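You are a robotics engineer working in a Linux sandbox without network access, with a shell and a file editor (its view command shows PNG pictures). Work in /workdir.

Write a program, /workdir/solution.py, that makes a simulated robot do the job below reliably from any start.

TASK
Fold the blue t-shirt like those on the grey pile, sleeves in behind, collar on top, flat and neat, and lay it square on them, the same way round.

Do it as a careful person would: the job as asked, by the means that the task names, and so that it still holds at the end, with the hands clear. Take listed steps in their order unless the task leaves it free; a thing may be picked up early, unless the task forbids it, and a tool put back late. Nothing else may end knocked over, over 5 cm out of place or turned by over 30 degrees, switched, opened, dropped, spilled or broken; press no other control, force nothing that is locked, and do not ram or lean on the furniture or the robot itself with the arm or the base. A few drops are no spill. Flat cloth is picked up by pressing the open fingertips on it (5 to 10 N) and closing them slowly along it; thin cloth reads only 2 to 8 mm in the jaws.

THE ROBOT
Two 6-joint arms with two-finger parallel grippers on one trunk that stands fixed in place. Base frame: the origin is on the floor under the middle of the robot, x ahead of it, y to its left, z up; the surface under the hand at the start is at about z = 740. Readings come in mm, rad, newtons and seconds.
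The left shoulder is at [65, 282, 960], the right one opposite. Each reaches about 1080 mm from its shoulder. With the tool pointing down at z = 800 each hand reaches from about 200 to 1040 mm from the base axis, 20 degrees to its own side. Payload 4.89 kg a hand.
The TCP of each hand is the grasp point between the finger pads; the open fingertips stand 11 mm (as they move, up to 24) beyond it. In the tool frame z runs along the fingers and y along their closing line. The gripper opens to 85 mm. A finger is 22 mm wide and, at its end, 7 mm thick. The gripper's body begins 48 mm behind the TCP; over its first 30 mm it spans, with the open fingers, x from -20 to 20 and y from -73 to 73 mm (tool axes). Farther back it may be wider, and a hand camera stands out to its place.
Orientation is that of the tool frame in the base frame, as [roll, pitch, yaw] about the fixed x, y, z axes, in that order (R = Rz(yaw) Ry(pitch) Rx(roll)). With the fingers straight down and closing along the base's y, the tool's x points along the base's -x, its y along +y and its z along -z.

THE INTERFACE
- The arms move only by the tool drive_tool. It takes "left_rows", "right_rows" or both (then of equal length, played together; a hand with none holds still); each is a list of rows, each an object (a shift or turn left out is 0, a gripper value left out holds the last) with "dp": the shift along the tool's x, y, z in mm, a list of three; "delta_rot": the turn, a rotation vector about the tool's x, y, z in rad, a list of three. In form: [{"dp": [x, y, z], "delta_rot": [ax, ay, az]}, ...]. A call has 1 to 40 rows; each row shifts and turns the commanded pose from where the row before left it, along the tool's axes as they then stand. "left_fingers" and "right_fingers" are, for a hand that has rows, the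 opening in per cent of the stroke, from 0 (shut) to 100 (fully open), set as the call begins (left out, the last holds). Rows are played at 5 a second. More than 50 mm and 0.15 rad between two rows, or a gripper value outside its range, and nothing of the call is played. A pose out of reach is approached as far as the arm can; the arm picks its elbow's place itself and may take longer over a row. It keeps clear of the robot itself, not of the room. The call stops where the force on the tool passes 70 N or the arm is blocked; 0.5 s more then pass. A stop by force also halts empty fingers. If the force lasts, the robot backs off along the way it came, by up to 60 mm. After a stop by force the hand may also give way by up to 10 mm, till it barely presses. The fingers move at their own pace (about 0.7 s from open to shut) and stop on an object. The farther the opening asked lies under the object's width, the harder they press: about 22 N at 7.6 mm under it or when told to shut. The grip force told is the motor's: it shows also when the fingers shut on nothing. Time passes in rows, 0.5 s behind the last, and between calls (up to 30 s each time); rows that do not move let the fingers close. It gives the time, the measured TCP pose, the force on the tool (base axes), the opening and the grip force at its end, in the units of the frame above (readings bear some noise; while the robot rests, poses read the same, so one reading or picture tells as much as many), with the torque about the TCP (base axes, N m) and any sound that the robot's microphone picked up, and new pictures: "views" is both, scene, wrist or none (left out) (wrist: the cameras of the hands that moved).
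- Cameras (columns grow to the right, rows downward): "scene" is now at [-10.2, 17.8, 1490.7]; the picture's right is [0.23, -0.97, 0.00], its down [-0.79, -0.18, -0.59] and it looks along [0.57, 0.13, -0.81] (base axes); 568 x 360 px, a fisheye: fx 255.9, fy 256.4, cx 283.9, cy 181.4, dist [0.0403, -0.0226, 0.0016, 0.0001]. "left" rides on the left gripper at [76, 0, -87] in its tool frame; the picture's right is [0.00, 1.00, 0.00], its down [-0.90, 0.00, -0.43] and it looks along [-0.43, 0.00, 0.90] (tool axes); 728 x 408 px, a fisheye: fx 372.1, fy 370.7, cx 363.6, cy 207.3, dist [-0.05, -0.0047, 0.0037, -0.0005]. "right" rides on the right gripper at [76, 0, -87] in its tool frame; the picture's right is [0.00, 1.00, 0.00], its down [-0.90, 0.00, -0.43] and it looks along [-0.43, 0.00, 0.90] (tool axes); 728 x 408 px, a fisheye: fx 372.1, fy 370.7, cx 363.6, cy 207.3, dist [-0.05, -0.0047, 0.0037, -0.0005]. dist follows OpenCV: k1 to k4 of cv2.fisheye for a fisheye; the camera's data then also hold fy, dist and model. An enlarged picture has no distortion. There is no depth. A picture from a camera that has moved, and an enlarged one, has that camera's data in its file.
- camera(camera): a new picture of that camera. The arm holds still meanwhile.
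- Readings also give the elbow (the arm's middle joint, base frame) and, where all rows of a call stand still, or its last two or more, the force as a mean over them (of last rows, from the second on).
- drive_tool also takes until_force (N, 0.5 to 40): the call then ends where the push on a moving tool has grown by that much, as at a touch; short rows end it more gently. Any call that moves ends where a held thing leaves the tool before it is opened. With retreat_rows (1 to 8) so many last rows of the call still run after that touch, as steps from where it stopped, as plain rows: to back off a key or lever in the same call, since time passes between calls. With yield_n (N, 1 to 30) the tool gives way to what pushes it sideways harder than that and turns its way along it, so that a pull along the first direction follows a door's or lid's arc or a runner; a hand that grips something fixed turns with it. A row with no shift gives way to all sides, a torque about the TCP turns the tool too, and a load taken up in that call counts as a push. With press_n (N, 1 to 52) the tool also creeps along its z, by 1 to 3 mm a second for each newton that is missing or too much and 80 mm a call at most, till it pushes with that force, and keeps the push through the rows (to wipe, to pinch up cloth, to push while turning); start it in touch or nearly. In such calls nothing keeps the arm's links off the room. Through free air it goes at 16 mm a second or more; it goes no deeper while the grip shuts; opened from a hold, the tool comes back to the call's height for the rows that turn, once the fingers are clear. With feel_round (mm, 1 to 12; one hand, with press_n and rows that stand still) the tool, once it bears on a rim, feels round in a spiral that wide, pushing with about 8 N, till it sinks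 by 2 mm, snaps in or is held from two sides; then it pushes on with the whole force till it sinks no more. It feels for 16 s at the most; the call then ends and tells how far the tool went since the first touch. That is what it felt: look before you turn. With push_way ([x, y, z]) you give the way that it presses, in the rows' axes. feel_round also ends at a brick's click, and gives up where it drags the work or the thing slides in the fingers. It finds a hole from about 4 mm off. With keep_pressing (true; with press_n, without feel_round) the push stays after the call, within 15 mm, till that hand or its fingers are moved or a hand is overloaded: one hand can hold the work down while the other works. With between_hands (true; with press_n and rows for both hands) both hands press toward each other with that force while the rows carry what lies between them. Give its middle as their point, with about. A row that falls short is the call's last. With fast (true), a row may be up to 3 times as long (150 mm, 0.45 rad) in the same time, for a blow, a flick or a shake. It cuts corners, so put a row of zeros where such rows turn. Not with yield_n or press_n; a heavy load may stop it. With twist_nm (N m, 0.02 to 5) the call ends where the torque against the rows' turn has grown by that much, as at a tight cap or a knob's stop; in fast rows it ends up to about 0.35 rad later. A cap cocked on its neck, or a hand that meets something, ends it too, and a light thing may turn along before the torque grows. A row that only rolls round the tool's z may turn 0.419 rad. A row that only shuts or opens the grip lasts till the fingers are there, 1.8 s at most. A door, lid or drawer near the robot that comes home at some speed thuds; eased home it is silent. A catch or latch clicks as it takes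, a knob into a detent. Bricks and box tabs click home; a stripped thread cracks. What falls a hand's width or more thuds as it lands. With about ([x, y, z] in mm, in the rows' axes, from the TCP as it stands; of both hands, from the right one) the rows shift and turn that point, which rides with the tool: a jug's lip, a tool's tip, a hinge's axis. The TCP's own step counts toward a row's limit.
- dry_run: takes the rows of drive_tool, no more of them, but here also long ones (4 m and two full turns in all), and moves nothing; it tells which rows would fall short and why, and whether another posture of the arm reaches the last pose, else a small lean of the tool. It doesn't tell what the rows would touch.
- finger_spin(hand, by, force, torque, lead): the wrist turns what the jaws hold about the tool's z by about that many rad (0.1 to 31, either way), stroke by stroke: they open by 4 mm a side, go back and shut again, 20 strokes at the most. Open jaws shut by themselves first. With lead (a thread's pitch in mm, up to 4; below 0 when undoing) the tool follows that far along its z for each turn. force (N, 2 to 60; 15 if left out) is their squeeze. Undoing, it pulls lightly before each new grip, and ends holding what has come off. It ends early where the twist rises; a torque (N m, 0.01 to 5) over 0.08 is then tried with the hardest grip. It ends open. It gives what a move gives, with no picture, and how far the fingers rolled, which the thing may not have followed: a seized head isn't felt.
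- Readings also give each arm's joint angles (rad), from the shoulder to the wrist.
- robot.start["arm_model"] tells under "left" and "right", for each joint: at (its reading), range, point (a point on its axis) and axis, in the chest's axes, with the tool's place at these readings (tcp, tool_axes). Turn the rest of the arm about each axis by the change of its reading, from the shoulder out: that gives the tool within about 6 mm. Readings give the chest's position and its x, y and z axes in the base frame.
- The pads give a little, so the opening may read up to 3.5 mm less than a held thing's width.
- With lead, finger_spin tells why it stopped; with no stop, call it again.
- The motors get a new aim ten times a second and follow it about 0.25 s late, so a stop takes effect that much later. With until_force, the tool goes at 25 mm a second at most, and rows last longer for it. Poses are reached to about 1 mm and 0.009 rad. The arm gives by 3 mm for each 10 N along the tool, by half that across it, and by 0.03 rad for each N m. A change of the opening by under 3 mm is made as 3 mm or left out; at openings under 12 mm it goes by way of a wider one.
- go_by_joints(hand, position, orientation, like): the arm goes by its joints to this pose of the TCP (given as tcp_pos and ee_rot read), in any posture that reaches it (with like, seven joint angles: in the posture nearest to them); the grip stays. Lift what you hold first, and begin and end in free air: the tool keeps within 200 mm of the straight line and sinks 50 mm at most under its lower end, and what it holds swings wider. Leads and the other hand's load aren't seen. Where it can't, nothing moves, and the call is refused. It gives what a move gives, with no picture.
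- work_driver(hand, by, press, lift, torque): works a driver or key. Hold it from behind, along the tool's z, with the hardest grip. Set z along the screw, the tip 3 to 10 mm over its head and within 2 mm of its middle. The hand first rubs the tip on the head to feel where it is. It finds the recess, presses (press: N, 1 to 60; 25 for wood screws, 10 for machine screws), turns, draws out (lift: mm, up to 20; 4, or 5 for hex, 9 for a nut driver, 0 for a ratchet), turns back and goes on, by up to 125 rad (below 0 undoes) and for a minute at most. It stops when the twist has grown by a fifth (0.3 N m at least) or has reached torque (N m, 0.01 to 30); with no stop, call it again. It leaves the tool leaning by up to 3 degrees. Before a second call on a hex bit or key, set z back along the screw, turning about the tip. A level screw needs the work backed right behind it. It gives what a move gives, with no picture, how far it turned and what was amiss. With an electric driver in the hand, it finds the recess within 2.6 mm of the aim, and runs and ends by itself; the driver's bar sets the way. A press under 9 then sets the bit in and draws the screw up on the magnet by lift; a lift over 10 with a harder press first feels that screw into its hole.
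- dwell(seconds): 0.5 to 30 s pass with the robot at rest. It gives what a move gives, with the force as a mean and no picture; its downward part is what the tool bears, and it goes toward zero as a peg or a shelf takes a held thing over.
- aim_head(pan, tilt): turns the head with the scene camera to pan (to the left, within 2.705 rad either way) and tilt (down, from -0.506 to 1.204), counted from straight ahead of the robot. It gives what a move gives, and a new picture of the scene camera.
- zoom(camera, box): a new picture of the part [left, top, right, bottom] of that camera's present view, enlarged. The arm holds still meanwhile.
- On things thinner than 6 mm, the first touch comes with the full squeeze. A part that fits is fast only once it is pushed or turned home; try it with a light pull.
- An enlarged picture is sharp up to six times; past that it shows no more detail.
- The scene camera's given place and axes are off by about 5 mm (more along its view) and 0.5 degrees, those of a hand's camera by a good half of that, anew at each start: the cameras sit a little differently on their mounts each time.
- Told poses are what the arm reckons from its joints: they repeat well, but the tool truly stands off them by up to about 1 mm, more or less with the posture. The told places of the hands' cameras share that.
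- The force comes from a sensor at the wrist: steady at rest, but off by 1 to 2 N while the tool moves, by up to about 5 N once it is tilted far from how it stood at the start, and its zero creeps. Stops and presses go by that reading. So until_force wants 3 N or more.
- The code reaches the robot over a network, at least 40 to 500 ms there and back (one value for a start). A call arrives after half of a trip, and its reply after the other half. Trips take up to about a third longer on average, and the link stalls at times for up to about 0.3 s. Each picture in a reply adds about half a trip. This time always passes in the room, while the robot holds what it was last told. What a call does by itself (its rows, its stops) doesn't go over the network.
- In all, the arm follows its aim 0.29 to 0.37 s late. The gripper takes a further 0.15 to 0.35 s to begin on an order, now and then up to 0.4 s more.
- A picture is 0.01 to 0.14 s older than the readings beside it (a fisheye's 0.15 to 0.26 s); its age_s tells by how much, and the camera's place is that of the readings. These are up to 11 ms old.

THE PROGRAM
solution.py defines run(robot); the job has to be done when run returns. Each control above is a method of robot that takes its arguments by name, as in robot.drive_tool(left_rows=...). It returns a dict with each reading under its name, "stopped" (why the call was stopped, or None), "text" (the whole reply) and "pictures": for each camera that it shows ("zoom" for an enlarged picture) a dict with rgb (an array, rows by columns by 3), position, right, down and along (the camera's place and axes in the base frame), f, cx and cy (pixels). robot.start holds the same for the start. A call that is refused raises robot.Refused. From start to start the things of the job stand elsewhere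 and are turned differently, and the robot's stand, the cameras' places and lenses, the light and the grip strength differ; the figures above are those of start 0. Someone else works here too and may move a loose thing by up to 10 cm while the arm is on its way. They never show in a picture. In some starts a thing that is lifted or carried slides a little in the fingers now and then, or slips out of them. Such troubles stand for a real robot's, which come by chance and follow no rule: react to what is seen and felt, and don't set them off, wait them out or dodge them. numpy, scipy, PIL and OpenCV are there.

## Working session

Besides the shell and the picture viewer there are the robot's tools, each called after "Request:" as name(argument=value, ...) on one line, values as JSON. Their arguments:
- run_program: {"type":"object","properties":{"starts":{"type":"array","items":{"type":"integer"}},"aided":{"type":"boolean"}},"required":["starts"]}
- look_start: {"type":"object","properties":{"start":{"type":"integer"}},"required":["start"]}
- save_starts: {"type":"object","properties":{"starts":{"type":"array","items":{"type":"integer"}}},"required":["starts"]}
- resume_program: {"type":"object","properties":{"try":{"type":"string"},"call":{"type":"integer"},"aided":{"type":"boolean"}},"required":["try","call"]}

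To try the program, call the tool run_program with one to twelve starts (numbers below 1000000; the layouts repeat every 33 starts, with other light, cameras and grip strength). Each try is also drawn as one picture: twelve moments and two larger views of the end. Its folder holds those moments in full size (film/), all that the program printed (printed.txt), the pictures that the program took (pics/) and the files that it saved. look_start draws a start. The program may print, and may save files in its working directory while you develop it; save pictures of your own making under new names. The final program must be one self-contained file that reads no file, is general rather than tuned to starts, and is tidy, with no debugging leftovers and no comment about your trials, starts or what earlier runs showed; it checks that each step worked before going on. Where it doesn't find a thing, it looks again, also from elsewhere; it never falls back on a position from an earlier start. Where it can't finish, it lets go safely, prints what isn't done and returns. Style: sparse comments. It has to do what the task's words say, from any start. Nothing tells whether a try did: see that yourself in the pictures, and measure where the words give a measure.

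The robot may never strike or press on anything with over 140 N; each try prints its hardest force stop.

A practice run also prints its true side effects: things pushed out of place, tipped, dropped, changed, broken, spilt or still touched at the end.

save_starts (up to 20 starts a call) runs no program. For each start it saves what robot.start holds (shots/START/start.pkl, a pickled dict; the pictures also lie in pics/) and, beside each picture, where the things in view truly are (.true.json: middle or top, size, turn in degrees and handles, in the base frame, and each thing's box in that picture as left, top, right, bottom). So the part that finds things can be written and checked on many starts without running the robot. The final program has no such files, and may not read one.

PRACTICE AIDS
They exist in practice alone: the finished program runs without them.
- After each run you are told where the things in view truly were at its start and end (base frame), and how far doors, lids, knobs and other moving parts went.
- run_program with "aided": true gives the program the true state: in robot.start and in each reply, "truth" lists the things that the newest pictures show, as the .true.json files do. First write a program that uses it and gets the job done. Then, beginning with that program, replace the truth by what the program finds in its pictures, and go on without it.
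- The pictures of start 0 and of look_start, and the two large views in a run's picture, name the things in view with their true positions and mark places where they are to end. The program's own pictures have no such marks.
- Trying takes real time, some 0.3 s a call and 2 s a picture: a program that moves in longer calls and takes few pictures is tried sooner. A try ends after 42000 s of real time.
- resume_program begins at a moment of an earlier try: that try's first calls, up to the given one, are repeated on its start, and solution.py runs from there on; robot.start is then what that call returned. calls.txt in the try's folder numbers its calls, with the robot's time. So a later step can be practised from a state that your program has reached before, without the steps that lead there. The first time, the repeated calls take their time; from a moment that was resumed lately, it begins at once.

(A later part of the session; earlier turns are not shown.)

```bash
cd /workdir; cat dev/core.py dev/body.py dev/room.py
```

```text
from collections import namedtuple
from itertools import islice, product

import cv2
import numpy as np
from scipy import ndimage, spatial
from scipy.spatial.transform import Rotation

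HANDS = ("left", "right")
SIDE = {"left": 1.0, "right": -1.0}
UP = np.array([0.0, 0.0, 1.0])
TABLE, PILE_TOP, TUB_TOP = 740.0, 779.0, 815.0
WIDTH, FOLDED = 286.0, 372.0


def unit(v):
    v = np.asarray(v, float)
    return v / max(np.linalg.norm(v), 1e-9)


def heading(v):
    return float(np.arctan2(v[1], v[0]))


def way(angle):
    return np.array([np.cos(angle), np.sin(angle)])


def across(v):
    return np.array([-v[1], v[0]])


def spun(points, angle):
    return np.asarray(points) @ np.array([way(angle), across(way(angle))])


def wrap(angle):
    return (angle + np.pi) % (2 * np.pi) - np.pi


def at(xy, z):
    return np.array([xy[0], xy[1], z], float)


def turn_between(a, b):
    return Rotation.from_matrix(a.T @ b).as_rotvec()


def other(hand):
    return "right" if hand == "left" else "left"


def dot(a, b):
    return np.sum(a * b, axis=-1)


def frame(v):
    """The tool's axes in one pose or many: fingers down, closing across the yaw, then leant along the lean vector."""
    lean = Rotation.from_rotvec(v[..., [5, 4, 3]] * [1, -1, 0])
    return (lean * Rotation.from_rotvec(v[..., 3:4] * UP)).as_matrix() * [-1, 1, -1]


class Arm:
    """Closed-form kinematics of one arm, elbow up."""

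    UPPER, FORE, OFFSET, WRIST, HAND = 425.0, 392.2, 134.0, 100.0, 242.0

    def __init__(self, hand, start):
        model = start["arm_model"][hand]
        self.side = SIDE[hand]
        self.base = np.array(model["point"][0]) + np.array(start["chest position"])
        self.range = np.array(model["range"])[[0, 1, 3, 4, 5, 6]] + [0.08, -0.08]
        # Folded any tighter, the arm meets its own base.
        self.range[1, 0], self.range[2, 1] = -0.75, 2.68

    def bearing(self, p):
        x, y = (np.asarray(p)[..., :2] - self.base[:2]).T
        return np.arctan2(y, x) + self.side * np.arcsin(np.minimum(1.0, self.OFFSET / np.hypot(x, y)))

    def solve(self, p, R):
        """Joint angles and the stretch that is left (mm, below 0 out of reach)."""
        x, z = R[..., 0], R[..., 2]
        wrist = p - self.HAND * z
        psi = self.bearing(wrist)
        e = np.stack([np.cos(psi), np.sin(psi), 0 * psi], -1)
        n = e[..., [1, 0, 2]] * [-1, 1, 0]
        a = np.cross(z, n)
        a /= np.linalg.norm(a, axis=-1, keepdims=True) + 1e-9
        v = wrist - self.WRIST * a - self.base
        r, h = dot(v, e), v[..., 2]
        span = np.hypot(r, h)
        elbow = np.arccos(np.clip((span**2 - self.UPPER**2 - self.FORE**2) / (2 * self.UPPER * self.FORE), -1, 1))
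        shoulder = np.arctan2(r, h) - np.arctan2(self.FORE * np.sin(elbow), self.UPPER + self.FORE * np.cos(elbow))
        pitch = shoulder + elbow - np.arctan2(-a[..., 2], dot(a, e))
        swing = np.arccos(np.clip(-self.side * dot(z, n), -1, 1))
        roll = self.side * np.arctan2(dot(np.cross(a, x), z), -dot(a, x))
        return np.stack([-self.side * psi, shoulder, elbow, pitch, swing, roll], -1), self.UPPER + self.FORE - span

    def reaches(self, p, R, spare=12.0):
        q, stretch = self.solve(p, R)
        inside = np.all((q > self.range[:, 0]) & (q < self.range[:, 1]), axis=-1)
        return inside & (stretch > spare) & (np.abs(np.sin(q[..., 4])) > 0.25)

    def balls(self, p, R):
        """Centres and radii of balls that cover the arm from the upper arm to the gripper's body."""
        q, _ = self.solve(p, R)
        psi = -self.side * q[0]
        e, inward = at(way(psi), 0), -self.side * at(way(psi + np.pi / 2), 0)
        elbow = self.base + self.UPPER * (np.sin(q[1]) * e + np.cos(q[1]) * UP)
        wrist = p - self.HAND * R[:, 2]
        a = unit(np.cross(R[:, 2], -self.side * inward))
        knuckle = wrist - self.WRIST * a
        fore = knuckle - self.OFFSET * inward
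        links = [(self.base, self.base + 160 * inward, 70), (self.base + 138 * inward, elbow + 138 * inward, 48),
                 (elbow - 10 * inward, elbow + 160 * inward, 66),
                 (elbow, fore, 44), (fore - 20 * inward, knuckle, 46), (knuckle - 25 * a, wrist, 46),
                 (wrist - 25 * R[:, 2], p - 125 * R[:, 2], 46), (p + R @ [0, -15, -105], p + R @ [0, 15, -105], 42),
                 (p + R @ [0, -52, -66], p + R @ [0, 52, -66], 22),
                 (p + R @ [76, -8, -105], p + R @ [76, 8, -105], 32), (p + R @ [0, -36, -36], p + R @ [0, 36, -36], 19)]
        steps = [np.linspace(a, b, 2 + int(np.linalg.norm(b - a) / 45)) for a, b, _ in links]
        return np.vstack(steps), np.concatenate([np.full(len(s), link[2]) for s, link in zip(steps, links)])


def pose(p, yaw, lean=(0.0, 0.0)):
    """A hand's pose as x, y, z, yaw and the lean vector, which blend linearly along a path."""
    lean = np.asarray(lean, float)
    return np.concatenate([np.broadcast_to([*p, yaw], (*lean.shape[:-1], 4)), lean], -1)


def tip_length(opening):
    """How far the fingertips stand beyond the TCP."""
    return 57.0 * np.cos(np.arcsin(opening / 114.0 - 0.1045)) - 32.7


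def tipped(tip, yaw, lean=(0.0, 0.0), opening=5.0):
    """The pose that has the fingertips at tip."""
    v = pose(tip, yaw, lean)
    v[..., :3] -= tip_length(opening) * frame(v)[..., 2]
    return v


def raised(poses, by):
    return {h: v + [0, 0, by, 0, 0, 0] for h, v in poses.items()}


def between(a, b):
    """The gap between two sets of balls."""
    return float(np.min(spatial.distance.cdist(a[0], b[0]) - a[1][:, None] - b[1]))


class Body:
    def __init__(self, robot):
        self.robot = robot
        self.state = robot.start
        self.arms = {h: Arm(h, robot.start) for h in HANDS}
        self.now = {h: self.measured(h, 0.0) for h in HANDS}

    def read(self, hand, name):
        return np.array(self.state[f"{hand}_{name}"], float)

    def measured(self, hand, near_yaw):
        R = Rotation.from_euler("xyz", self.read(hand, "ee_rot")).as_matrix()
        lean = np.arccos(np.clip(-R[2, 2], -1, 1)) * unit(R[:2, 2])
        yaw = turn_between(R, frame(pose(np.zeros(3), 0.0, lean)))[2]
        return pose(self.read(hand, "tcp_pos"), near_yaw + wrap(yaw - near_yaw), lean)

    def reaches(self, hand, v, spare=12.0):
        return self.arms[hand].reaches(v[..., :3], frame(v), spare)

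    def balls(self, hand, v):
        return self.arms[hand].balls(v[:3], frame(v))

    def gap(self, poses):
        return between(*(self.balls(h, poses[h]) for h in HANDS))

    def tip(self, hand):
        return self.now[hand][:3] + tip_length(5.0) * frame(self.now[hand])[:, 2]

    def rows(self, hand, path):
        p = self.read(hand, "tcp_pos")
        R = Rotation.from_euler("xyz", self.read(hand, "ee_rot")).as_matrix()
        rows = []
        for v in path:
            R1 = frame(v)
            rows.append({"dp": (R.T @ (v[:3] - p)).tolist(), "delta_rot": turn_between(R, R1).tolist()})
            p, R = v[:3], R1
        return rows

    def play(self, paths, **options):
        """Runs one pose a row; returns whether all rows were played."""
        count = len(next(iter(paths.values())))
        for first in range(0, count, 40):
            rows = {h + "_rows": self.rows(h, path[first:first + 40]) for h, path in paths.items()}
            fast = any(np.linalg.norm(r["dp"]) > 49 or np.linalg.norm(r["delta_rot"]) > 0.148
                       for each in rows.values() for r in each)
            extra = dict(options, fast=True) if fast else dict(options)
            if first + 40 < count:
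                extra.pop("views", None)
            self.state = self.robot.drive_tool(**rows, **extra)
            for h, path in paths.items():
                aim = path[min(first + 40, count) - 1]
                seen = self.measured(h, aim[3])
                self.now[h] = aim.copy() if np.linalg.norm(seen[:3] - aim[:3]) < 3 else seen
            if self.state["stopped"]:
                return False
        return True

    def paths(self, legs, start=None):
        """Each leg maps hands to poses and may set its own speed (mm/s) or number of rows."""
        hands = [h for h in HANDS if any(h in leg for leg in legs)]
        last = {h: (start or self.now)[h] for h in hands}
        paths = {h: [] for h in hands}
        for leg in legs:
            step = leg.get("speed", 600) / 5
            goal = {h: np.asarray(leg.get(h, last[h]), float) for h in hands}
            count = leg.get("rows", 1)
            for h in hands:
                d = goal[h] - last[h]
                swing = (abs(d[3]) + np.hypot(d[4], d[5])) / np.clip(step / 300, 0.13, 0.4)
                count = max(count, int(np.ceil(max(np.linalg.norm(d[:3]) / step, swing))))
            for h in hands:
                paths[h] += [last[h] + (goal[h] - last[h]) * (i + 1) / count for i in range(count)]
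            last = goal
        return paths


    """A step did not go as planned, and a new look has to decide what comes next."""


class Hopeless(Exception):
    """The job cannot be finished."""


class Room:
    """What the head camera tells about the table and the things on it."""

    def __init__(self, robot, body):
        self.robot, self.body = robot, body
        self.error = np.zeros(2)
        self.near = self.far = self.pile = self.plan = None

    def picture(self, reply, camera="scene"):
        picture = reply["pictures"][camera]
        return dict(picture, position=np.asarray(picture["position"], float) + at(self.error, 0))

    def hidden(self):
        return tuple(map(np.concatenate, zip(*(self.body.balls(h, self.body.now[h]) for h in HANDS))))

    def survey(self):
        """Finds the blue shirt, turns the head to it and finds the table's edges."""
        pan = self.robot.start["head pan, tilt"][0]
        for pan in (pan, 0.0, -0.6, 0.6):
            scene = self.picture(self.robot.aim_head(pan=float(pan), tilt=0.87))
            shirt = Plan(scene, (150, -1300), (1350, 1300), TABLE, 4.0, self.hidden()).blue()
            if shirt is None:
                continue
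            pan = heading(shirt.centre + [100, -30])
            scene = self.picture(self.robot.aim_head(pan=float(pan), tilt=0.87))
            self.middle = float(shirt.centre[1])
            plan = Plan(scene, shirt.centre - [520, 600], shirt.centre + [600, 600], TABLE, 4.0, self.hidden())
            self.near, self.far = table_edges(plan, shirt.centre)
            if self.near is not None and self.far is not None and self.far - self.near > 450:
                return scene
        raise Hopeless("the blue shirt or the table was not found")

    def whole(self, z):
        return Plan(self.scene, (self.near, self.middle - 950), (self.far + 30, self.middle + 950), z, 4.0, self.hidden())

    def close(self, points, z, margin=70):
        """An enlarged plan of the place that the points cover."""
        low, high = points.min(0) - margin, points.max(0) + margin
        ring = points[cv2.convexHull(points.astype(np.float32), returnPoints=False)[:, 0]]
        ring = (ring[:, None] + margin * way(np.arange(8) * np.pi / 4).T).reshape(-1, 2)
        u, v, _ = project(self.scene, np.c_[ring, np.full(len(ring), z)])
        rows, columns = self.scene["rgb"].shape[:2]
        box = [max(0, u.min()), max(0, v.min()), min(columns - 1, u.max()), min(rows - 1, v.max())]
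        self.zoom = self.picture(self.robot.zoom(camera="scene", box=[int(c) for c in box]), "zoom")
        return Plan(self.zoom, (max(low[0], self.near), low[1]), high, z, 2.0, self.hidden())

    def update(self, scene):
        self.scene = scene
        plan = self.plan = self.whole(PILE_TOP - 17)
        grey = plan.grey()
        if grey is not None:
            pile = Folded(grey)
            if abs(pile.width - WIDTH) < 45 and abs(pile.length - FOLDED) < 55 and grey.area > 0.8 * WIDTH * FOLDED:
                self.pile = pile
        pile = np.zeros(plan.seen.shape, np.uint8) if grey is None else grey.mask.astype(np.uint8)
        if self.pile is not None:
            corners = self.pile.at(np.array([1, 1, -1, -1]) * WIDTH / 2, np.array([1, -1, -1, 1]) * (FOLDED / 2 - 8))
            cv2.fillConvexPoly(pile, plan.index(corners)[:, ::-1].round().astype(np.int32), 1)
        self.from_pile = plan.distance(pile > 0)
        high = self.whole(TUB_TOP - 5)
        cloth = cv2.dilate((high.tint < -0.13).astype(np.uint8) & (high.light < -0.4), disc(7)) > 0
        other = (ndimage.uniform_filter(high.tint, 3) < -0.036) & ~cloth & (high.xy[..., 0] < self.far - 125)
        other = cv2.morphologyEx(other.astype(np.uint8), cv2.MORPH_OPEN, disc(7))
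        # The wall shows through behind the tub, so its far part is taken as continued.
        other = ndimage.maximum_filter1d(other, 21, axis=0, origin=10)
        self.from_other = plan.distance(other > 0) - 10

    def clearance(self, xy):
        return np.minimum(self.plan.read(self.from_pile, xy), self.plan.read(self.from_other, xy))

    def ground(self, xy):
        return PILE_TOP if self.plan.read(self.from_pile, xy) < 0 else TABLE

    @property
    def right(self):
        return min(-600.0, (self.middle - 450 if self.pile is None else self.pile.centre[1]) - 260)

    def off_walls(self, centres, radii, margin=8.0):
        if self.far is None:
            return True
        x, y = centres[:, 0], centres[:, 1]
        return not np.any((x + radii > self.far - margin) | ((y - radii < self.right + margin) & (x > 250)))

    def clear(self, centres, radii):
        """Whether the balls keep off the walls, the table and what stands on it."""
        under = centres[:, 2] - radii
        if not self.off_walls(centres, radii, 18.0) or under.min() < TABLE + 2:
            return False
        for layer, top in ((self.from_pile, PILE_TOP + 4), (self.from_other, TUB_TOP + 4)):
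            low = under < top
            if low.any() and np.any(self.plan.read(layer, centres[low, :2]) < radii[low]):
                return False
        return True
```

```bash
cd /workdir; cat dev/vis.py dev/prim.py
```

```text
def project(picture, points):
    """Pixel coordinates of base-frame points, and which of them the picture shows."""
    d = np.asarray(points, np.float32) - np.asarray(picture["position"], np.float32)
    x, y, z = (d @ np.asarray(picture[k], np.float32) for k in ("right", "down", "along"))
    if picture.get("model") == "fisheye":
        r = np.maximum(np.hypot(x, y), 1e-6)
        t = np.arctan2(r, z)
        k1, k2, k3, k4 = (float(k) for k in picture["dist"])
        t2 = t * t
        scale = t * (1 + t2 * (k1 + t2 * (k2 + t2 * (k3 + t2 * k4)))) / r
        ahead = t < 1.0
    else:
        scale = 1 / np.maximum(z, 1.0)
        ahead = z > 1
    u = float(picture["cx"]) + float(picture["f"]) * x * scale
    v = float(picture["cy"]) + float(picture.get("fy", picture["f"])) * y * scale
    rows, columns = picture["rgb"].shape[:2]
    return u, v, ahead & (u > 1) & (v > 1) & (u < columns - 2) & (v < rows - 2)


def disc(radius):
    size = 2 * max(1, int(round(radius))) + 1
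    return cv2.getStructuringElement(cv2.MORPH_ELLIPSE, (size, size))


class Plan:
    """A picture seen from straight above on the plane of height z; rows run along x, columns along y."""

    def __init__(self, picture, low, high, z, cell=2.0, balls=None, part=1.0):
        self.low, self.cell, self.z = np.array(low, float), cell, z
        xs, ys = (np.arange(low[i], high[i], cell, dtype=np.float32) for i in (0, 1))
        self.xy = np.stack(np.meshgrid(xs, ys, indexing="ij"), -1)
        points = np.dstack([self.xy, np.full(self.xy.shape[:2], z, np.float32)])
        u, v, self.seen = project(picture, points)
        if balls is not None:
            rays = points[::4, ::4] - np.asarray(picture["position"], np.float32)
            rays /= np.linalg.norm(rays, axis=2, keepdims=True)
            to = (balls[0] - picture["position"]).astype(np.float32)
            touch = np.sqrt(np.maximum((to**2).sum(1) - (balls[1] + 8)**2, 0))
            hidden = (rays @ to.T > touch).any(2)
            self.seen &= ~hidden.repeat(4, 0).repeat(4, 1)[:len(xs), :len(ys)]
        self.rgb = cv2.remap(picture["rgb"], u, v, cv2.INTER_LINEAR)
        logs = np.log(cv2.GaussianBlur(self.rgb.astype(np.float32), (0, 0), 1.0) + 4)
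        yellow = (logs[..., 0] + logs[..., 1]) / 2 - logs[..., 2]
        self.light = logs[..., 1] - (np.percentile(logs[..., 1][self.seen], 88) if self.seen.any() else 0)
        central = np.outer(np.hanning(len(xs)) + 0.1, np.hanning(len(ys)) + 0.1)
        counts, edges = np.histogram(yellow, 120, (-0.3, 0.9), weights=central * (self.seen & (self.light > -0.35)))
        self.seen &= v < part * len(picture["rgb"])
        # Yellowness against the table top: about -0.2 on the grey shirts and -0.5 on the blue one.
        self.tint = np.where(self.seen, yellow - edges[np.argmax(ndimage.gaussian_filter1d(counts * 1.0, 1.5))], 0)

    def index(self, xy):
        return (np.asarray(xy) - self.low) / self.cell

    def read(self, layer, xy):
        index = np.moveaxis(self.index(xy), -1, 0)
        values = ndimage.map_coordinates(layer, index.reshape(2, -1), order=1, mode="nearest", output=float)
        return values.reshape(index.shape[1:])

    def patch(self, mask, thin, least):
        """The largest connected part of the mask, without threads and holes, if it has the least area."""
        labels, count = ndimage.label(cv2.morphologyEx(mask.astype(np.uint8), cv2.MORPH_OPEN, disc(thin / self.cell)))
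        sizes = np.bincount(labels.ravel())[1:]
        if not count or sizes.max() * self.cell**2 < least:
            return None
        return ndimage.binary_fill_holes(labels == 1 + np.argmax(sizes))

    def blue(self, least=8000):
        core = (self.tint < -0.33) & (self.light < -0.3)
        rim = cv2.dilate(core.astype(np.uint8), disc(8 / self.cell)).astype(bool) & (self.tint < -0.25)
        mask = self.patch(rim, 3, least)
        return None if mask is None else Shape(self, mask)

    def grey(self):
        mask = self.patch((self.tint < -0.1) & (self.tint > -0.28) & (self.light < -0.3), 9, 15000)
        return None if mask is None else Shape(self, mask)

    def distance(self, mask):
        """Signed distance from the mask."""
        out, inside = (cv2.distanceTransform(m.astype(np.uint8), cv2.DIST_L2, 5) for m in (~mask, mask))
        return np.minimum(out - inside, 1000) * self.cell


def resampled(polygon, step):
    """Points and outward normals at even steps round a polygon."""
    ring = np.vstack([polygon, polygon[:1]])
    if np.sum(ring[:-1, 0] * ring[1:, 1] - ring[1:, 0] * ring[:-1, 1]) < 0:
        ring = ring[::-1]
    run = np.r_[0, np.cumsum(np.linalg.norm(np.diff(ring, axis=0), axis=1))]
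    points = np.stack([np.interp(np.arange(0, run[-1], step), run, ring[:, i]) for i in (0, 1)], 1)
    tangents = np.roll(points, -2, 0) - np.roll(points, 2, 0)
    return points, tangents[:, ::-1] * [1, -1] / np.maximum(np.linalg.norm(tangents, axis=1, keepdims=True), 1e-6)


class Shape:
    """A silhouette on a plan, with those parts of its outline that are real edges."""

    STEP = 4.0

    def __init__(self, plan, mask):
        self.plan, self.mask = plan, mask
        self.inside = plan.xy[mask]
        self.area, self.centre = mask.sum() * plan.cell**2, self.inside.mean(0)
        ring = max(cv2.findContours(mask.astype(np.uint8), cv2.RETR_EXTERNAL, cv2.CHAIN_APPROX_NONE)[0], key=len)
        ring = ndimage.gaussian_filter1d(ring[:, 0, ::-1] * plan.cell + plan.low, 1.2, axis=0, mode="wrap")
        points, normals = resampled(ring, self.STEP)
        real = plan.read(np.pad(plan.seen[2:-2, 2:-2], 2).astype(np.float32), points + 6 * normals) > 0.99
        self.points, self.normals = (points + plan.cell / 2 * normals)[real], normals[real]

    def sharpness(self, points, radius=50):
        kernel = disc(radius / self.plan.cell).astype(np.float32)
        return 1 - 2 * self.plan.read(cv2.filter2D(self.mask.astype(np.float32), -1, kernel / kernel.sum()), points)

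    def inward(self, tip, radius=50):
        return unit(self.inside[np.linalg.norm(self.inside - tip, axis=1) < radius].mean(0) - tip)

    def ends(self):
        apart = spatial.distance.cdist(self.points, self.points)
        return self.points[list(np.unravel_index(np.argmax(apart), apart.shape))]

    def tip(self, xy, outward, within):
        """The point near xy that stands out farthest; None where no such edge shows."""
        d = self.points - xy
        near = (np.linalg.norm(d, axis=1) < within) & (self.normals @ outward > 0.3)
        return self.points[near][np.argmax((d @ outward - 0.3 * np.abs(d @ across(outward)))[near])] if near.any() else None

    def edge(self, xy, direction, within=45):
        """How far beyond xy the edge that faces the direction lies; nan where there is none."""
        d = self.points - xy
        near = (np.abs(d @ across(direction)) < 9) & (np.abs(d @ direction) < within) & (self.normals @ direction > 0.3)
        return float(np.median(d[near] @ direction)) if near.any() else np.nan


def votes(model, normals, weights, shape, angle, cell=8.0):
    """The shift at which most of the turned model lies on the outline, and its count."""
    i, j = np.nonzero(spun(normals, angle) @ shape.normals[::2].T > 0.97)
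    if not len(i):
        return 0.0, np.zeros(2)
    shifts = shape.points[::2][j] - spun(model, angle)[i]
    low = shifts.min(0)
    bins = ((shifts - low) / cell).astype(int)
    size = bins.max(0) + 1
    counts = np.bincount(bins[:, 0] * size[1] + bins[:, 1], weights[i], minlength=size.prod()).reshape(size).astype(np.float32)
    counts = cv2.GaussianBlur(counts, (0, 0), 0.9, borderType=cv2.BORDER_CONSTANT)
    return float(counts.max()), low + (np.array(np.unravel_index(counts.argmax(), counts.shape)) + 0.5) * cell


def settle(model, normals, shape, shift, angle, turning=True):
    """Draws the model onto the outline; gives its shift, its angle and each point's distance from it."""
    tree = spatial.cKDTree(np.hstack([shape.points, 25 * shape.normals]))
    for scale in (16, 12, 9, 7, 5, 5, 5):
        p, n = spun(model, angle), spun(normals, angle)
        gap, j = tree.query(np.hstack([p + shift, 25 * n]))
        weight = 1 / (1 + (gap / scale)**2)**2
        rows = np.c_[n, turning * (p[:, 0] * n[:, 1] - p[:, 1] * n[:, 0]) / 300]
        miss = np.sum((shape.points[j] - p - shift) * n, axis=1)
        step = np.linalg.solve(rows.T * weight @ rows + 3 * np.eye(3), rows.T @ (weight * miss))
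        shift, angle = shift + step[:2], angle + step[2] / 300
    return shift, angle, tree.query(np.hstack([spun(model, angle) + shift, 25 * spun(normals, angle)]))[0]


def first_rim(coords, profile, seed, direction):
    """Where the table's wooden rim first shows on a tint profile, going out from the seed."""
    order = np.flatnonzero(direction * (coords - seed) > 0)[::direction]
    rise = profile[order] - ndimage.median_filter(profile[order], 25, origin=12, mode="nearest")
    hits = np.flatnonzero((rise > 0.04) & (profile[order] > 0.04))
    return float(coords[order[hits[0]]]) + 12 * direction if len(hits) else None


def table_edges(plan, seed):
    xs, ys = plan.xy[:, 0, 0], plan.xy[0, :, 1]
    band = np.percentile(plan.tint[:, np.abs(ys - seed[1]) < 400], 70, axis=1)
    return first_rim(xs, band, seed[0], -1), first_rim(xs, band, seed[0], 1)


class Folded:
    """A folded shirt's middle, the direction of its collar end, its width and its length."""

    def __init__(self, shape, collar=None):
        turns = np.exp(4j * np.arctan2(shape.normals[:, 1], shape.normals[:, 0]))
        mean = turns.mean()
        for _ in range(2):
            mean = turns[np.abs(np.angle(turns / mean)) < 0.9].mean()
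        axes = [way(np.angle(mean) / 4 + k * np.pi / 2) for k in range(4)]
        ends = [self.extent(shape, a) for a in axes]
        centre = axes[0] * (ends[0] - ends[2]) / 2 + axes[1] * (ends[1] - ends[3]) / 2
        first = int(ends[1] + ends[3] > ends[0] + ends[2])
        k = max((first, first + 2), key=lambda k: self.neck(shape, centre, axes[k])) if collar is None else int(np.argmax(axes @ collar))
        self.collar, self.notch, self.shape = axes[k], self.neck(shape, centre, axes[k]), shape
        self.width = ends[k - 1] + ends[k - 3]
        # The neck points stand out beyond the rest of the collar end.
        top, bottom = ends[k] + 17, -ends[k - 2]
        self.length = top - bottom
        self.centre = centre + self.collar * ((top + bottom) / 2 - centre @ self.collar)

    @staticmethod
    def extent(shape, axis):
        facing = shape.normals @ axis > 0.8
        return float(np.median(shape.points[facing] @ axis)) if facing.any() else float(np.max(shape.points @ axis))

    @staticmethod
    def neck(shape, centre, axis):
        along, aside = (shape.points - centre) @ axis, np.abs((shape.points - centre) @ across(axis))
        middle, points, shoulders = (along[(aside >= a) & (aside < b)].max(initial=0) for a, b in ((0, 25), (55, 95), (115, 135)))
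        return points - (middle + shoulders) / 2

    def at(self, aside, along):
        return self.centre + np.multiply.outer(along, self.collar) + np.multiply.outer(aside, across(self.collar))


# Half of the flat shirt's outline: down from the neck points, and aside from its middle.
HALF = np.array([[24, 0], [22, 25], [15, 52], [0, 75], [22, 100], [58, 205], [159, 370], [298, 298], [281, 252], [690, 245], [690, 0]], float)
OUTLINE = np.vstack([HALF, HALF[-2:0:-1] * [1, -1]])
LENGTH = HALF[-1, 0]
STATIONS = np.arange(80.0, 660.0, 38.0)


class Pattern:
    """The flat shirt's outline, laid on a silhouette where it fits best."""

    MODEL, NORMALS = resampled(OUTLINE, 6.0)
    # The neck and the sleeves' ends tell more than the long straight edges do.
    WEIGHTS = np.select([MODEL[:, 0] < 32, np.abs(MODEL[:, 1]) > 260, MODEL[:, 0] < 290], [3.0, 1.6, 1.0], 0.6)

    def __init__(self, shape, guess=None):
        self.shape = shape
        if guess is None:
            angles = np.radians(np.arange(0, 360, 3))
            found = [votes(self.MODEL[::2], self.NORMALS[::2], self.WEIGHTS[::2], shape, a) for a in angles]
            counts = np.array([f[0] for f in found])
            peaks = np.flatnonzero(counts == ndimage.maximum_filter1d(counts, 5, mode="wrap"))
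            guesses = [(found[k][1], angles[k]) for k in peaks[np.argsort(-counts[peaks])][:8]]
        else:
            guesses = [(guess.origin, guess.angle)]
        fits = [settle(self.MODEL, self.NORMALS, shape, *g) for g in guesses]
        self.origin, self.angle, self.gaps = max(fits, key=self.merit)
        self.down = way(self.angle)
        self.trusted = self.merit((self.origin, self.angle, self.gaps)) > 0.36 and shape.area > 165e3

    def merit(self, fit):
        sample = spun(self.shape.inside[::len(self.shape.inside) // 300 + 1] - fit[0], -fit[1])
        outside = np.mean([cv2.pointPolygonTest(OUTLINE.astype(np.float32), tuple(map(float, p)), True) < -15 for p in sample])
        return np.average(fit[2] < 11, weights=self.WEIGHTS) - 0.5 * outside

    def at(self, down, aside):
        return self.origin + spun(np.stack(np.broadcast_arrays(down, aside), -1), self.angle)

    def share(self, down=(-9, 999), aside=(-999, 999), within=12):
        """How much of that part of the outline shows in the silhouette."""
        d, a = self.MODEL.T
        return float(np.mean(self.gaps[(d > down[0]) & (d < down[1]) & (a > min(aside)) & (a < max(aside))] < within))

    def lies_open(self, side):
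        """Whether that side lies flat from the neck to the shoulder and round the hem corner."""
        parts = (((0, 62), (70, 185)), ((680, 999), (90, 235)), ((400, 680), (230, 270)))
        return all(self.share(down, np.multiply(aside, side), 14) > 0.7 for down, aside in parts)

    def widths(self, side):
        """How far the silhouette reaches to that side, from the shoulder down to the hem."""
        down, aside = spun(self.shape.points - self.origin, -self.angle).T
        return np.array([np.max(side * aside[np.abs(down - d) < 20], initial=0) for d in STATIONS])

    def neck_seam(self, picture):
        """How clearly the picture shows the deep neck seam that only the front has."""
        down, aside = np.mgrid[0:200, -130:130]
        u, v, _ = project(picture, np.dstack([self.at(down, aside), np.full(down.shape, self.shape.plan.z)]))
        grey = np.log(cv2.remap(picture["rgb"], u, v, cv2.INTER_CUBIC).mean(2, dtype=np.float32) + 4)
        lines = cv2.GaussianBlur(grey, (0, 0), 3.0) - cv2.GaussianBlur(grey, (0, 0), 1.0)
        lines = np.clip(lines / (1.5 * np.median(np.abs(lines[60:])) + 1e-6), -2, 3)
        t, wide, deep, skew = np.meshgrid(np.linspace(-1.05, 1.05, 60), np.arange(70, 92, 3), np.arange(62, 106, 1.5),
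                                          np.arange(-24, 25, 3), indexing="ij")
        curves = [10 + deep * np.cos(t), 130 + wide * np.sin(t) + skew * np.cos(t)]
        return float(ndimage.map_coordinates(lines, curves, order=1).mean(0).max())


# A place to pinch, the heading of the closing line, the play in that heading, and for a point of cloth its direction.
Spot = namedtuple("Spot", "xy line slack outward", defaults=(0.0, None))


class Hands:
    """Moves of one hand or both, checked against the reach, the room and each other."""

    PARKED = {"left": pose([420, 380, 1270], 0.0), "right": pose([380, -330, 1270], 0.0)}
    HOVER, INSET = 210.0, 21.0
    LEANS = np.array([[0, 0]] + [0.15 * k * way(a) for k in range(1, 10) for a in np.arange(12) * np.pi / 6])

    def __init__(self, robot):
        self.robot = robot
        self.body = Body(robot)
        self.room = Room(robot, self.body)
        self.holding = set()
        self.doubts = self.misses = 0

    def fits(self, hand, v, spare=12.0):
        return self.body.reaches(hand, v, spare) and self.room.clear(*self.body.balls(hand, v))

    def apart(self, poses, by=12.0):
        return len(poses) < 2 or self.body.gap(poses) > by

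    def free(self, legs, start=None):
        paths = self.body.paths(legs, start)
        poses = [dict(zip(paths, each)) for each in zip(*paths.values())]
        return all(all(self.fits(h, v, 2.0) for h, v in p.items()) and self.apart(p, 5.0) for p in poses)

    def held(self, hand, tip, yaw, before=(0.0, 0.0)):
        """Poses that have the fingertips at tip, each with its cost and its balls, from those that lean least."""
        leans = spun(self.LEANS, self.body.arms[hand].bearing(tip))
        costs = np.linalg.norm(leans, axis=1) + 0.6 * np.linalg.norm(leans - before, axis=1)
        poses = tipped(tip, yaw, leans)
        for k in sorted(np.flatnonzero(self.body.reaches(hand, poses)), key=costs.take)[:40]:
            balls = self.body.balls(hand, poses[k])
            if self.room.clear(*balls):
                yield costs[k], poses[k], balls

    def poses(self, places, height, yaws, before=None):
        """Poses for fingertips at these places, leaning away from each other as far as they must."""
        for count in (1, 30):
            options = [list(islice(self.held(h, at(xy, TABLE + height), yaws[h], before[h][4:] if before else (0, 0)), count))
                       for h, xy in places.items()]
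            if not all(options):
                break
            for choice in sorted(product(*options), key=lambda each: sum(c[0] + c[0]**2 for c in each)):
                if len(choice) < 2 or between(choice[0][2], choice[1][2]) > 15:
                    return {h: c[1] for h, c in zip(places, choice)}
        return None

    def legs(self, yaws, *ways):
        """Turns (fingertip places, height, twist, leg options) into legs; None if one is out of reach."""
        legs = []
        for places, height, twist, options in ways:
            poses = self.poses(places, height, {h: yaws[h] + twist for h in places}, legs[-1] if legs else None)
            if poses is None:
                return None
            legs.append(dict(poses, **options))
        return legs

    def pinching(self, hand, spot, opening=42.0, above=5.0, prefer=None):
        """Poses on the spot that have both fingertips level, the best first."""
        own = self.body.arms[hand].bearing(spot.xy)
        prefer = own + 0.4 * SIDE[hand] if prefer is None else prefer
        ground = self.room.ground(spot.xy)
        options = []
        for off in np.arange(-6, 7) * 0.26:
            for yaw in own + wrap(spot.line + off + np.array([-0.5, 0.5]) * np.pi - own):
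                fingers = spot.xy + np.outer([-1, 1], across(way(yaw))) * (opening / 2 + 4)
                if abs(off) > spot.slack or abs(yaw - own) > 2.8 or fingers[:, 0].min() < self.room.near + 4:
                    continue
                if ground > TABLE or self.room.clearance(fingers).min() > 6:
                    options += [(abs(off) + 0.8 * abs(lean) + 0.2 * abs(yaw - prefer), yaw, lean) for lean in np.arange(-6, 7) * 0.12]
        for _, yaw, lean in sorted(options):
            v = tipped(at(spot.xy, ground + above + 11 * abs(np.sin(lean))), yaw, lean * way(yaw), opening)
            if self.fits(hand, v, 8.0) and self.fits(hand, v + [0, 0, 50, 0, 0, 0], 2.0):
                yield v

    def grips(self, spots, **how):
        """The ways to pinch all spots at once, each as the poses over them and on them."""
        options = [list(enumerate(islice(self.pinching(h, spot, **how), 20))) for h, spot in spots.items()]
        for choice in sorted(product(*options), key=lambda each: sum(rank for rank, _ in each)):
            low = {h: v for h, (_, v) in zip(spots, choice)}
            hover = self.apart(low) and self.poses({h: s.xy for h, s in spots.items()}, self.HOVER, {h: v[3] for h, v in low.items()}, low)
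            if hover and self.free([hover], raised(low, 50)):
                yield hover, low

    def go(self, *legs, **options):
        b = self.body
        paths = b.paths(legs)
        if len(paths) == 1:
            self.make_way(paths)
        if not all(self.room.off_walls(*b.balls(h, v), 0.0) for h, path in paths.items() for v in path):
            raise Again("the way is not clear")
        if not b.play(paths, **options) and "until_force" not in options:
            raise Again(b.state["stopped"])
        if any(b.read(h, "gripper_width") < 0.7 for h in self.holding):
            self.misses += 1
            raise Again("the shirt slipped from the fingers")

    def make_way(self, paths):
        b = self.body
        (hand, path), = paths.items()
        idle = other(hand)
        for out in (0, 120, 240, 360):
            v = b.now[idle] + [0, out * SIDE[idle], out / 4, 0, 0, 0]
            if min(b.gap({hand: p, idle: v}) for p in path) > 35:
                break
        if out and idle not in self.holding and self.fits(idle, v):
            b.play(b.paths([{idle: v}]))

    def park(self, *legs, **options):
        """Takes both hands out of the head camera's view; returns its picture."""
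        self.body.play(self.body.paths([*legs, self.PARKED]), views="scene", **options)
        return self.room.picture(self.body.state)

    def pinch(self, spots, grip, shape, opening=42.0):
        """Pinches the cloth after checking its place with the hand cameras; returns the fingertips' places."""
        b, (hover, low) = self.body, grip
        self.go(hover, {"rows": 1}, views="wrist", **{h + "_fingers": opening / 0.85 for h in low})
        shifts = {h: self.misplaced(b.state["pictures"][h], shape, spot) for h, spot in spots.items()}
        self.doubts = self.doubts + 1 if any(s is None for s in shifts.values()) else 0
        if self.doubts % 2:
            raise Again("the shirt is not where it was seen")
        low = {h: v if shifts[h] is None else v + [*shifts[h], 0, 0, 0, 0] for h, v in low.items()}
        if not all(self.fits(h, v, 0.0) for h, v in low.items()):
            low = next(self.grips({h: s._replace(xy=s.xy + low[h][:2] - grip[1][h][:2]) for h, s in spots.items()}, opening=opening), grip)[1]
        flat = [s for h, s in shifts.items() if s is not None and spots[h].outward is None]
        if flat:
            self.room.error += np.mean(flat, 0)
        self.go(raised(low, 50), dict(raised(low, 20), speed=300), dict(low, speed=120))
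        for _ in range(3):
            self.go({**{h: b.now[h] for h in low}, "rows": 3}, press_n=V['press'])
            if all(b.read(h, "force")[2] > 3 for h in low):
                break
        self.holding = set(low)
        if V['regrip'] == 'two':
            self.holding = set()
            self.go({**{h: b.now[h] for h in low}, "rows": 4}, press_n=V['press'], **{h + "_fingers": 5 for h in low})
            self.holding = set(low)
        self.go({**{h: b.now[h] for h in low}, "rows": 1 if V['regrip'] == 'two' else 4}, press_n=V['press'], **{h + "_fingers": 0 for h in low})
        held = {h: b.tip(h)[:2] for h in low}
        if V['regrip'] == 'again':
            self.go(raised({h: b.now[h] for h in low}, 6), {"rows": 1}, **{h + "_fingers": 0 for h in low})
        if V['regrip'] == 'late':
            self.go(raised({h: b.now[h] for h in low}, 8))
            self.go({h: b.now[h] for h in low}, **{h + "_fingers": 0 for h in low})
        return held

    def misplaced(self, picture, shape, spot):
        """By how much the spot has to shift, as a hand camera sees the cloth; None if it looks different."""
        seen = Plan(picture, spot.xy - 400, spot.xy + 400, shape.plan.z, part=0.56).blue(400)
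        if seen is None:
            return None
        if spot.outward is not None:
            tip = seen.tip(spot.xy, spot.outward, 75)
            shift = None if tip is None else tip + (self.INSET + 8 * (self.misses % 3)) * seen.inward(tip) - spot.xy
            log('   tip', shift)
            return shift
        near = np.argsort(np.linalg.norm(seen.points - spot.xy, axis=1))[:220]
        if len(near) < 12:
            return np.zeros(2)
        shift, _, gaps = settle(seen.points[near], seen.normals[near], shape, np.zeros(2), 0.0, turning=False)
        log('   reg', -shift, len(gaps), np.mean(gaps < 9).round(2))
        return -shift if np.mean(gaps < 9) > 0.45 and np.linalg.norm(shift) < 32 else None

    def let_go(self, opening=32.0):
        here = {h: self.body.now[h] for h in self.holding}
        self.holding = set()
        up = {h: self.lifted(h, v, 130) for h, v in here.items()}
        return self.park(dict(here, rows=3), dict(raised(here, 30), speed=150), up, **{h + "_fingers": opening / 0.85 for h in here})

    def lifted(self, hand, v, by):
        """The pose that much higher, drawn in where it would be out of reach."""
        inward = -way(self.body.arms[hand].bearing(v))
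        for back in range(0, 200, 20):
            up = v + [*(back * inward), by, 0, 0, 0]
            if self.body.reaches(hand, up, 4.0):
                return up
        return v + [0, 0, by, 0, 0, 0]
```

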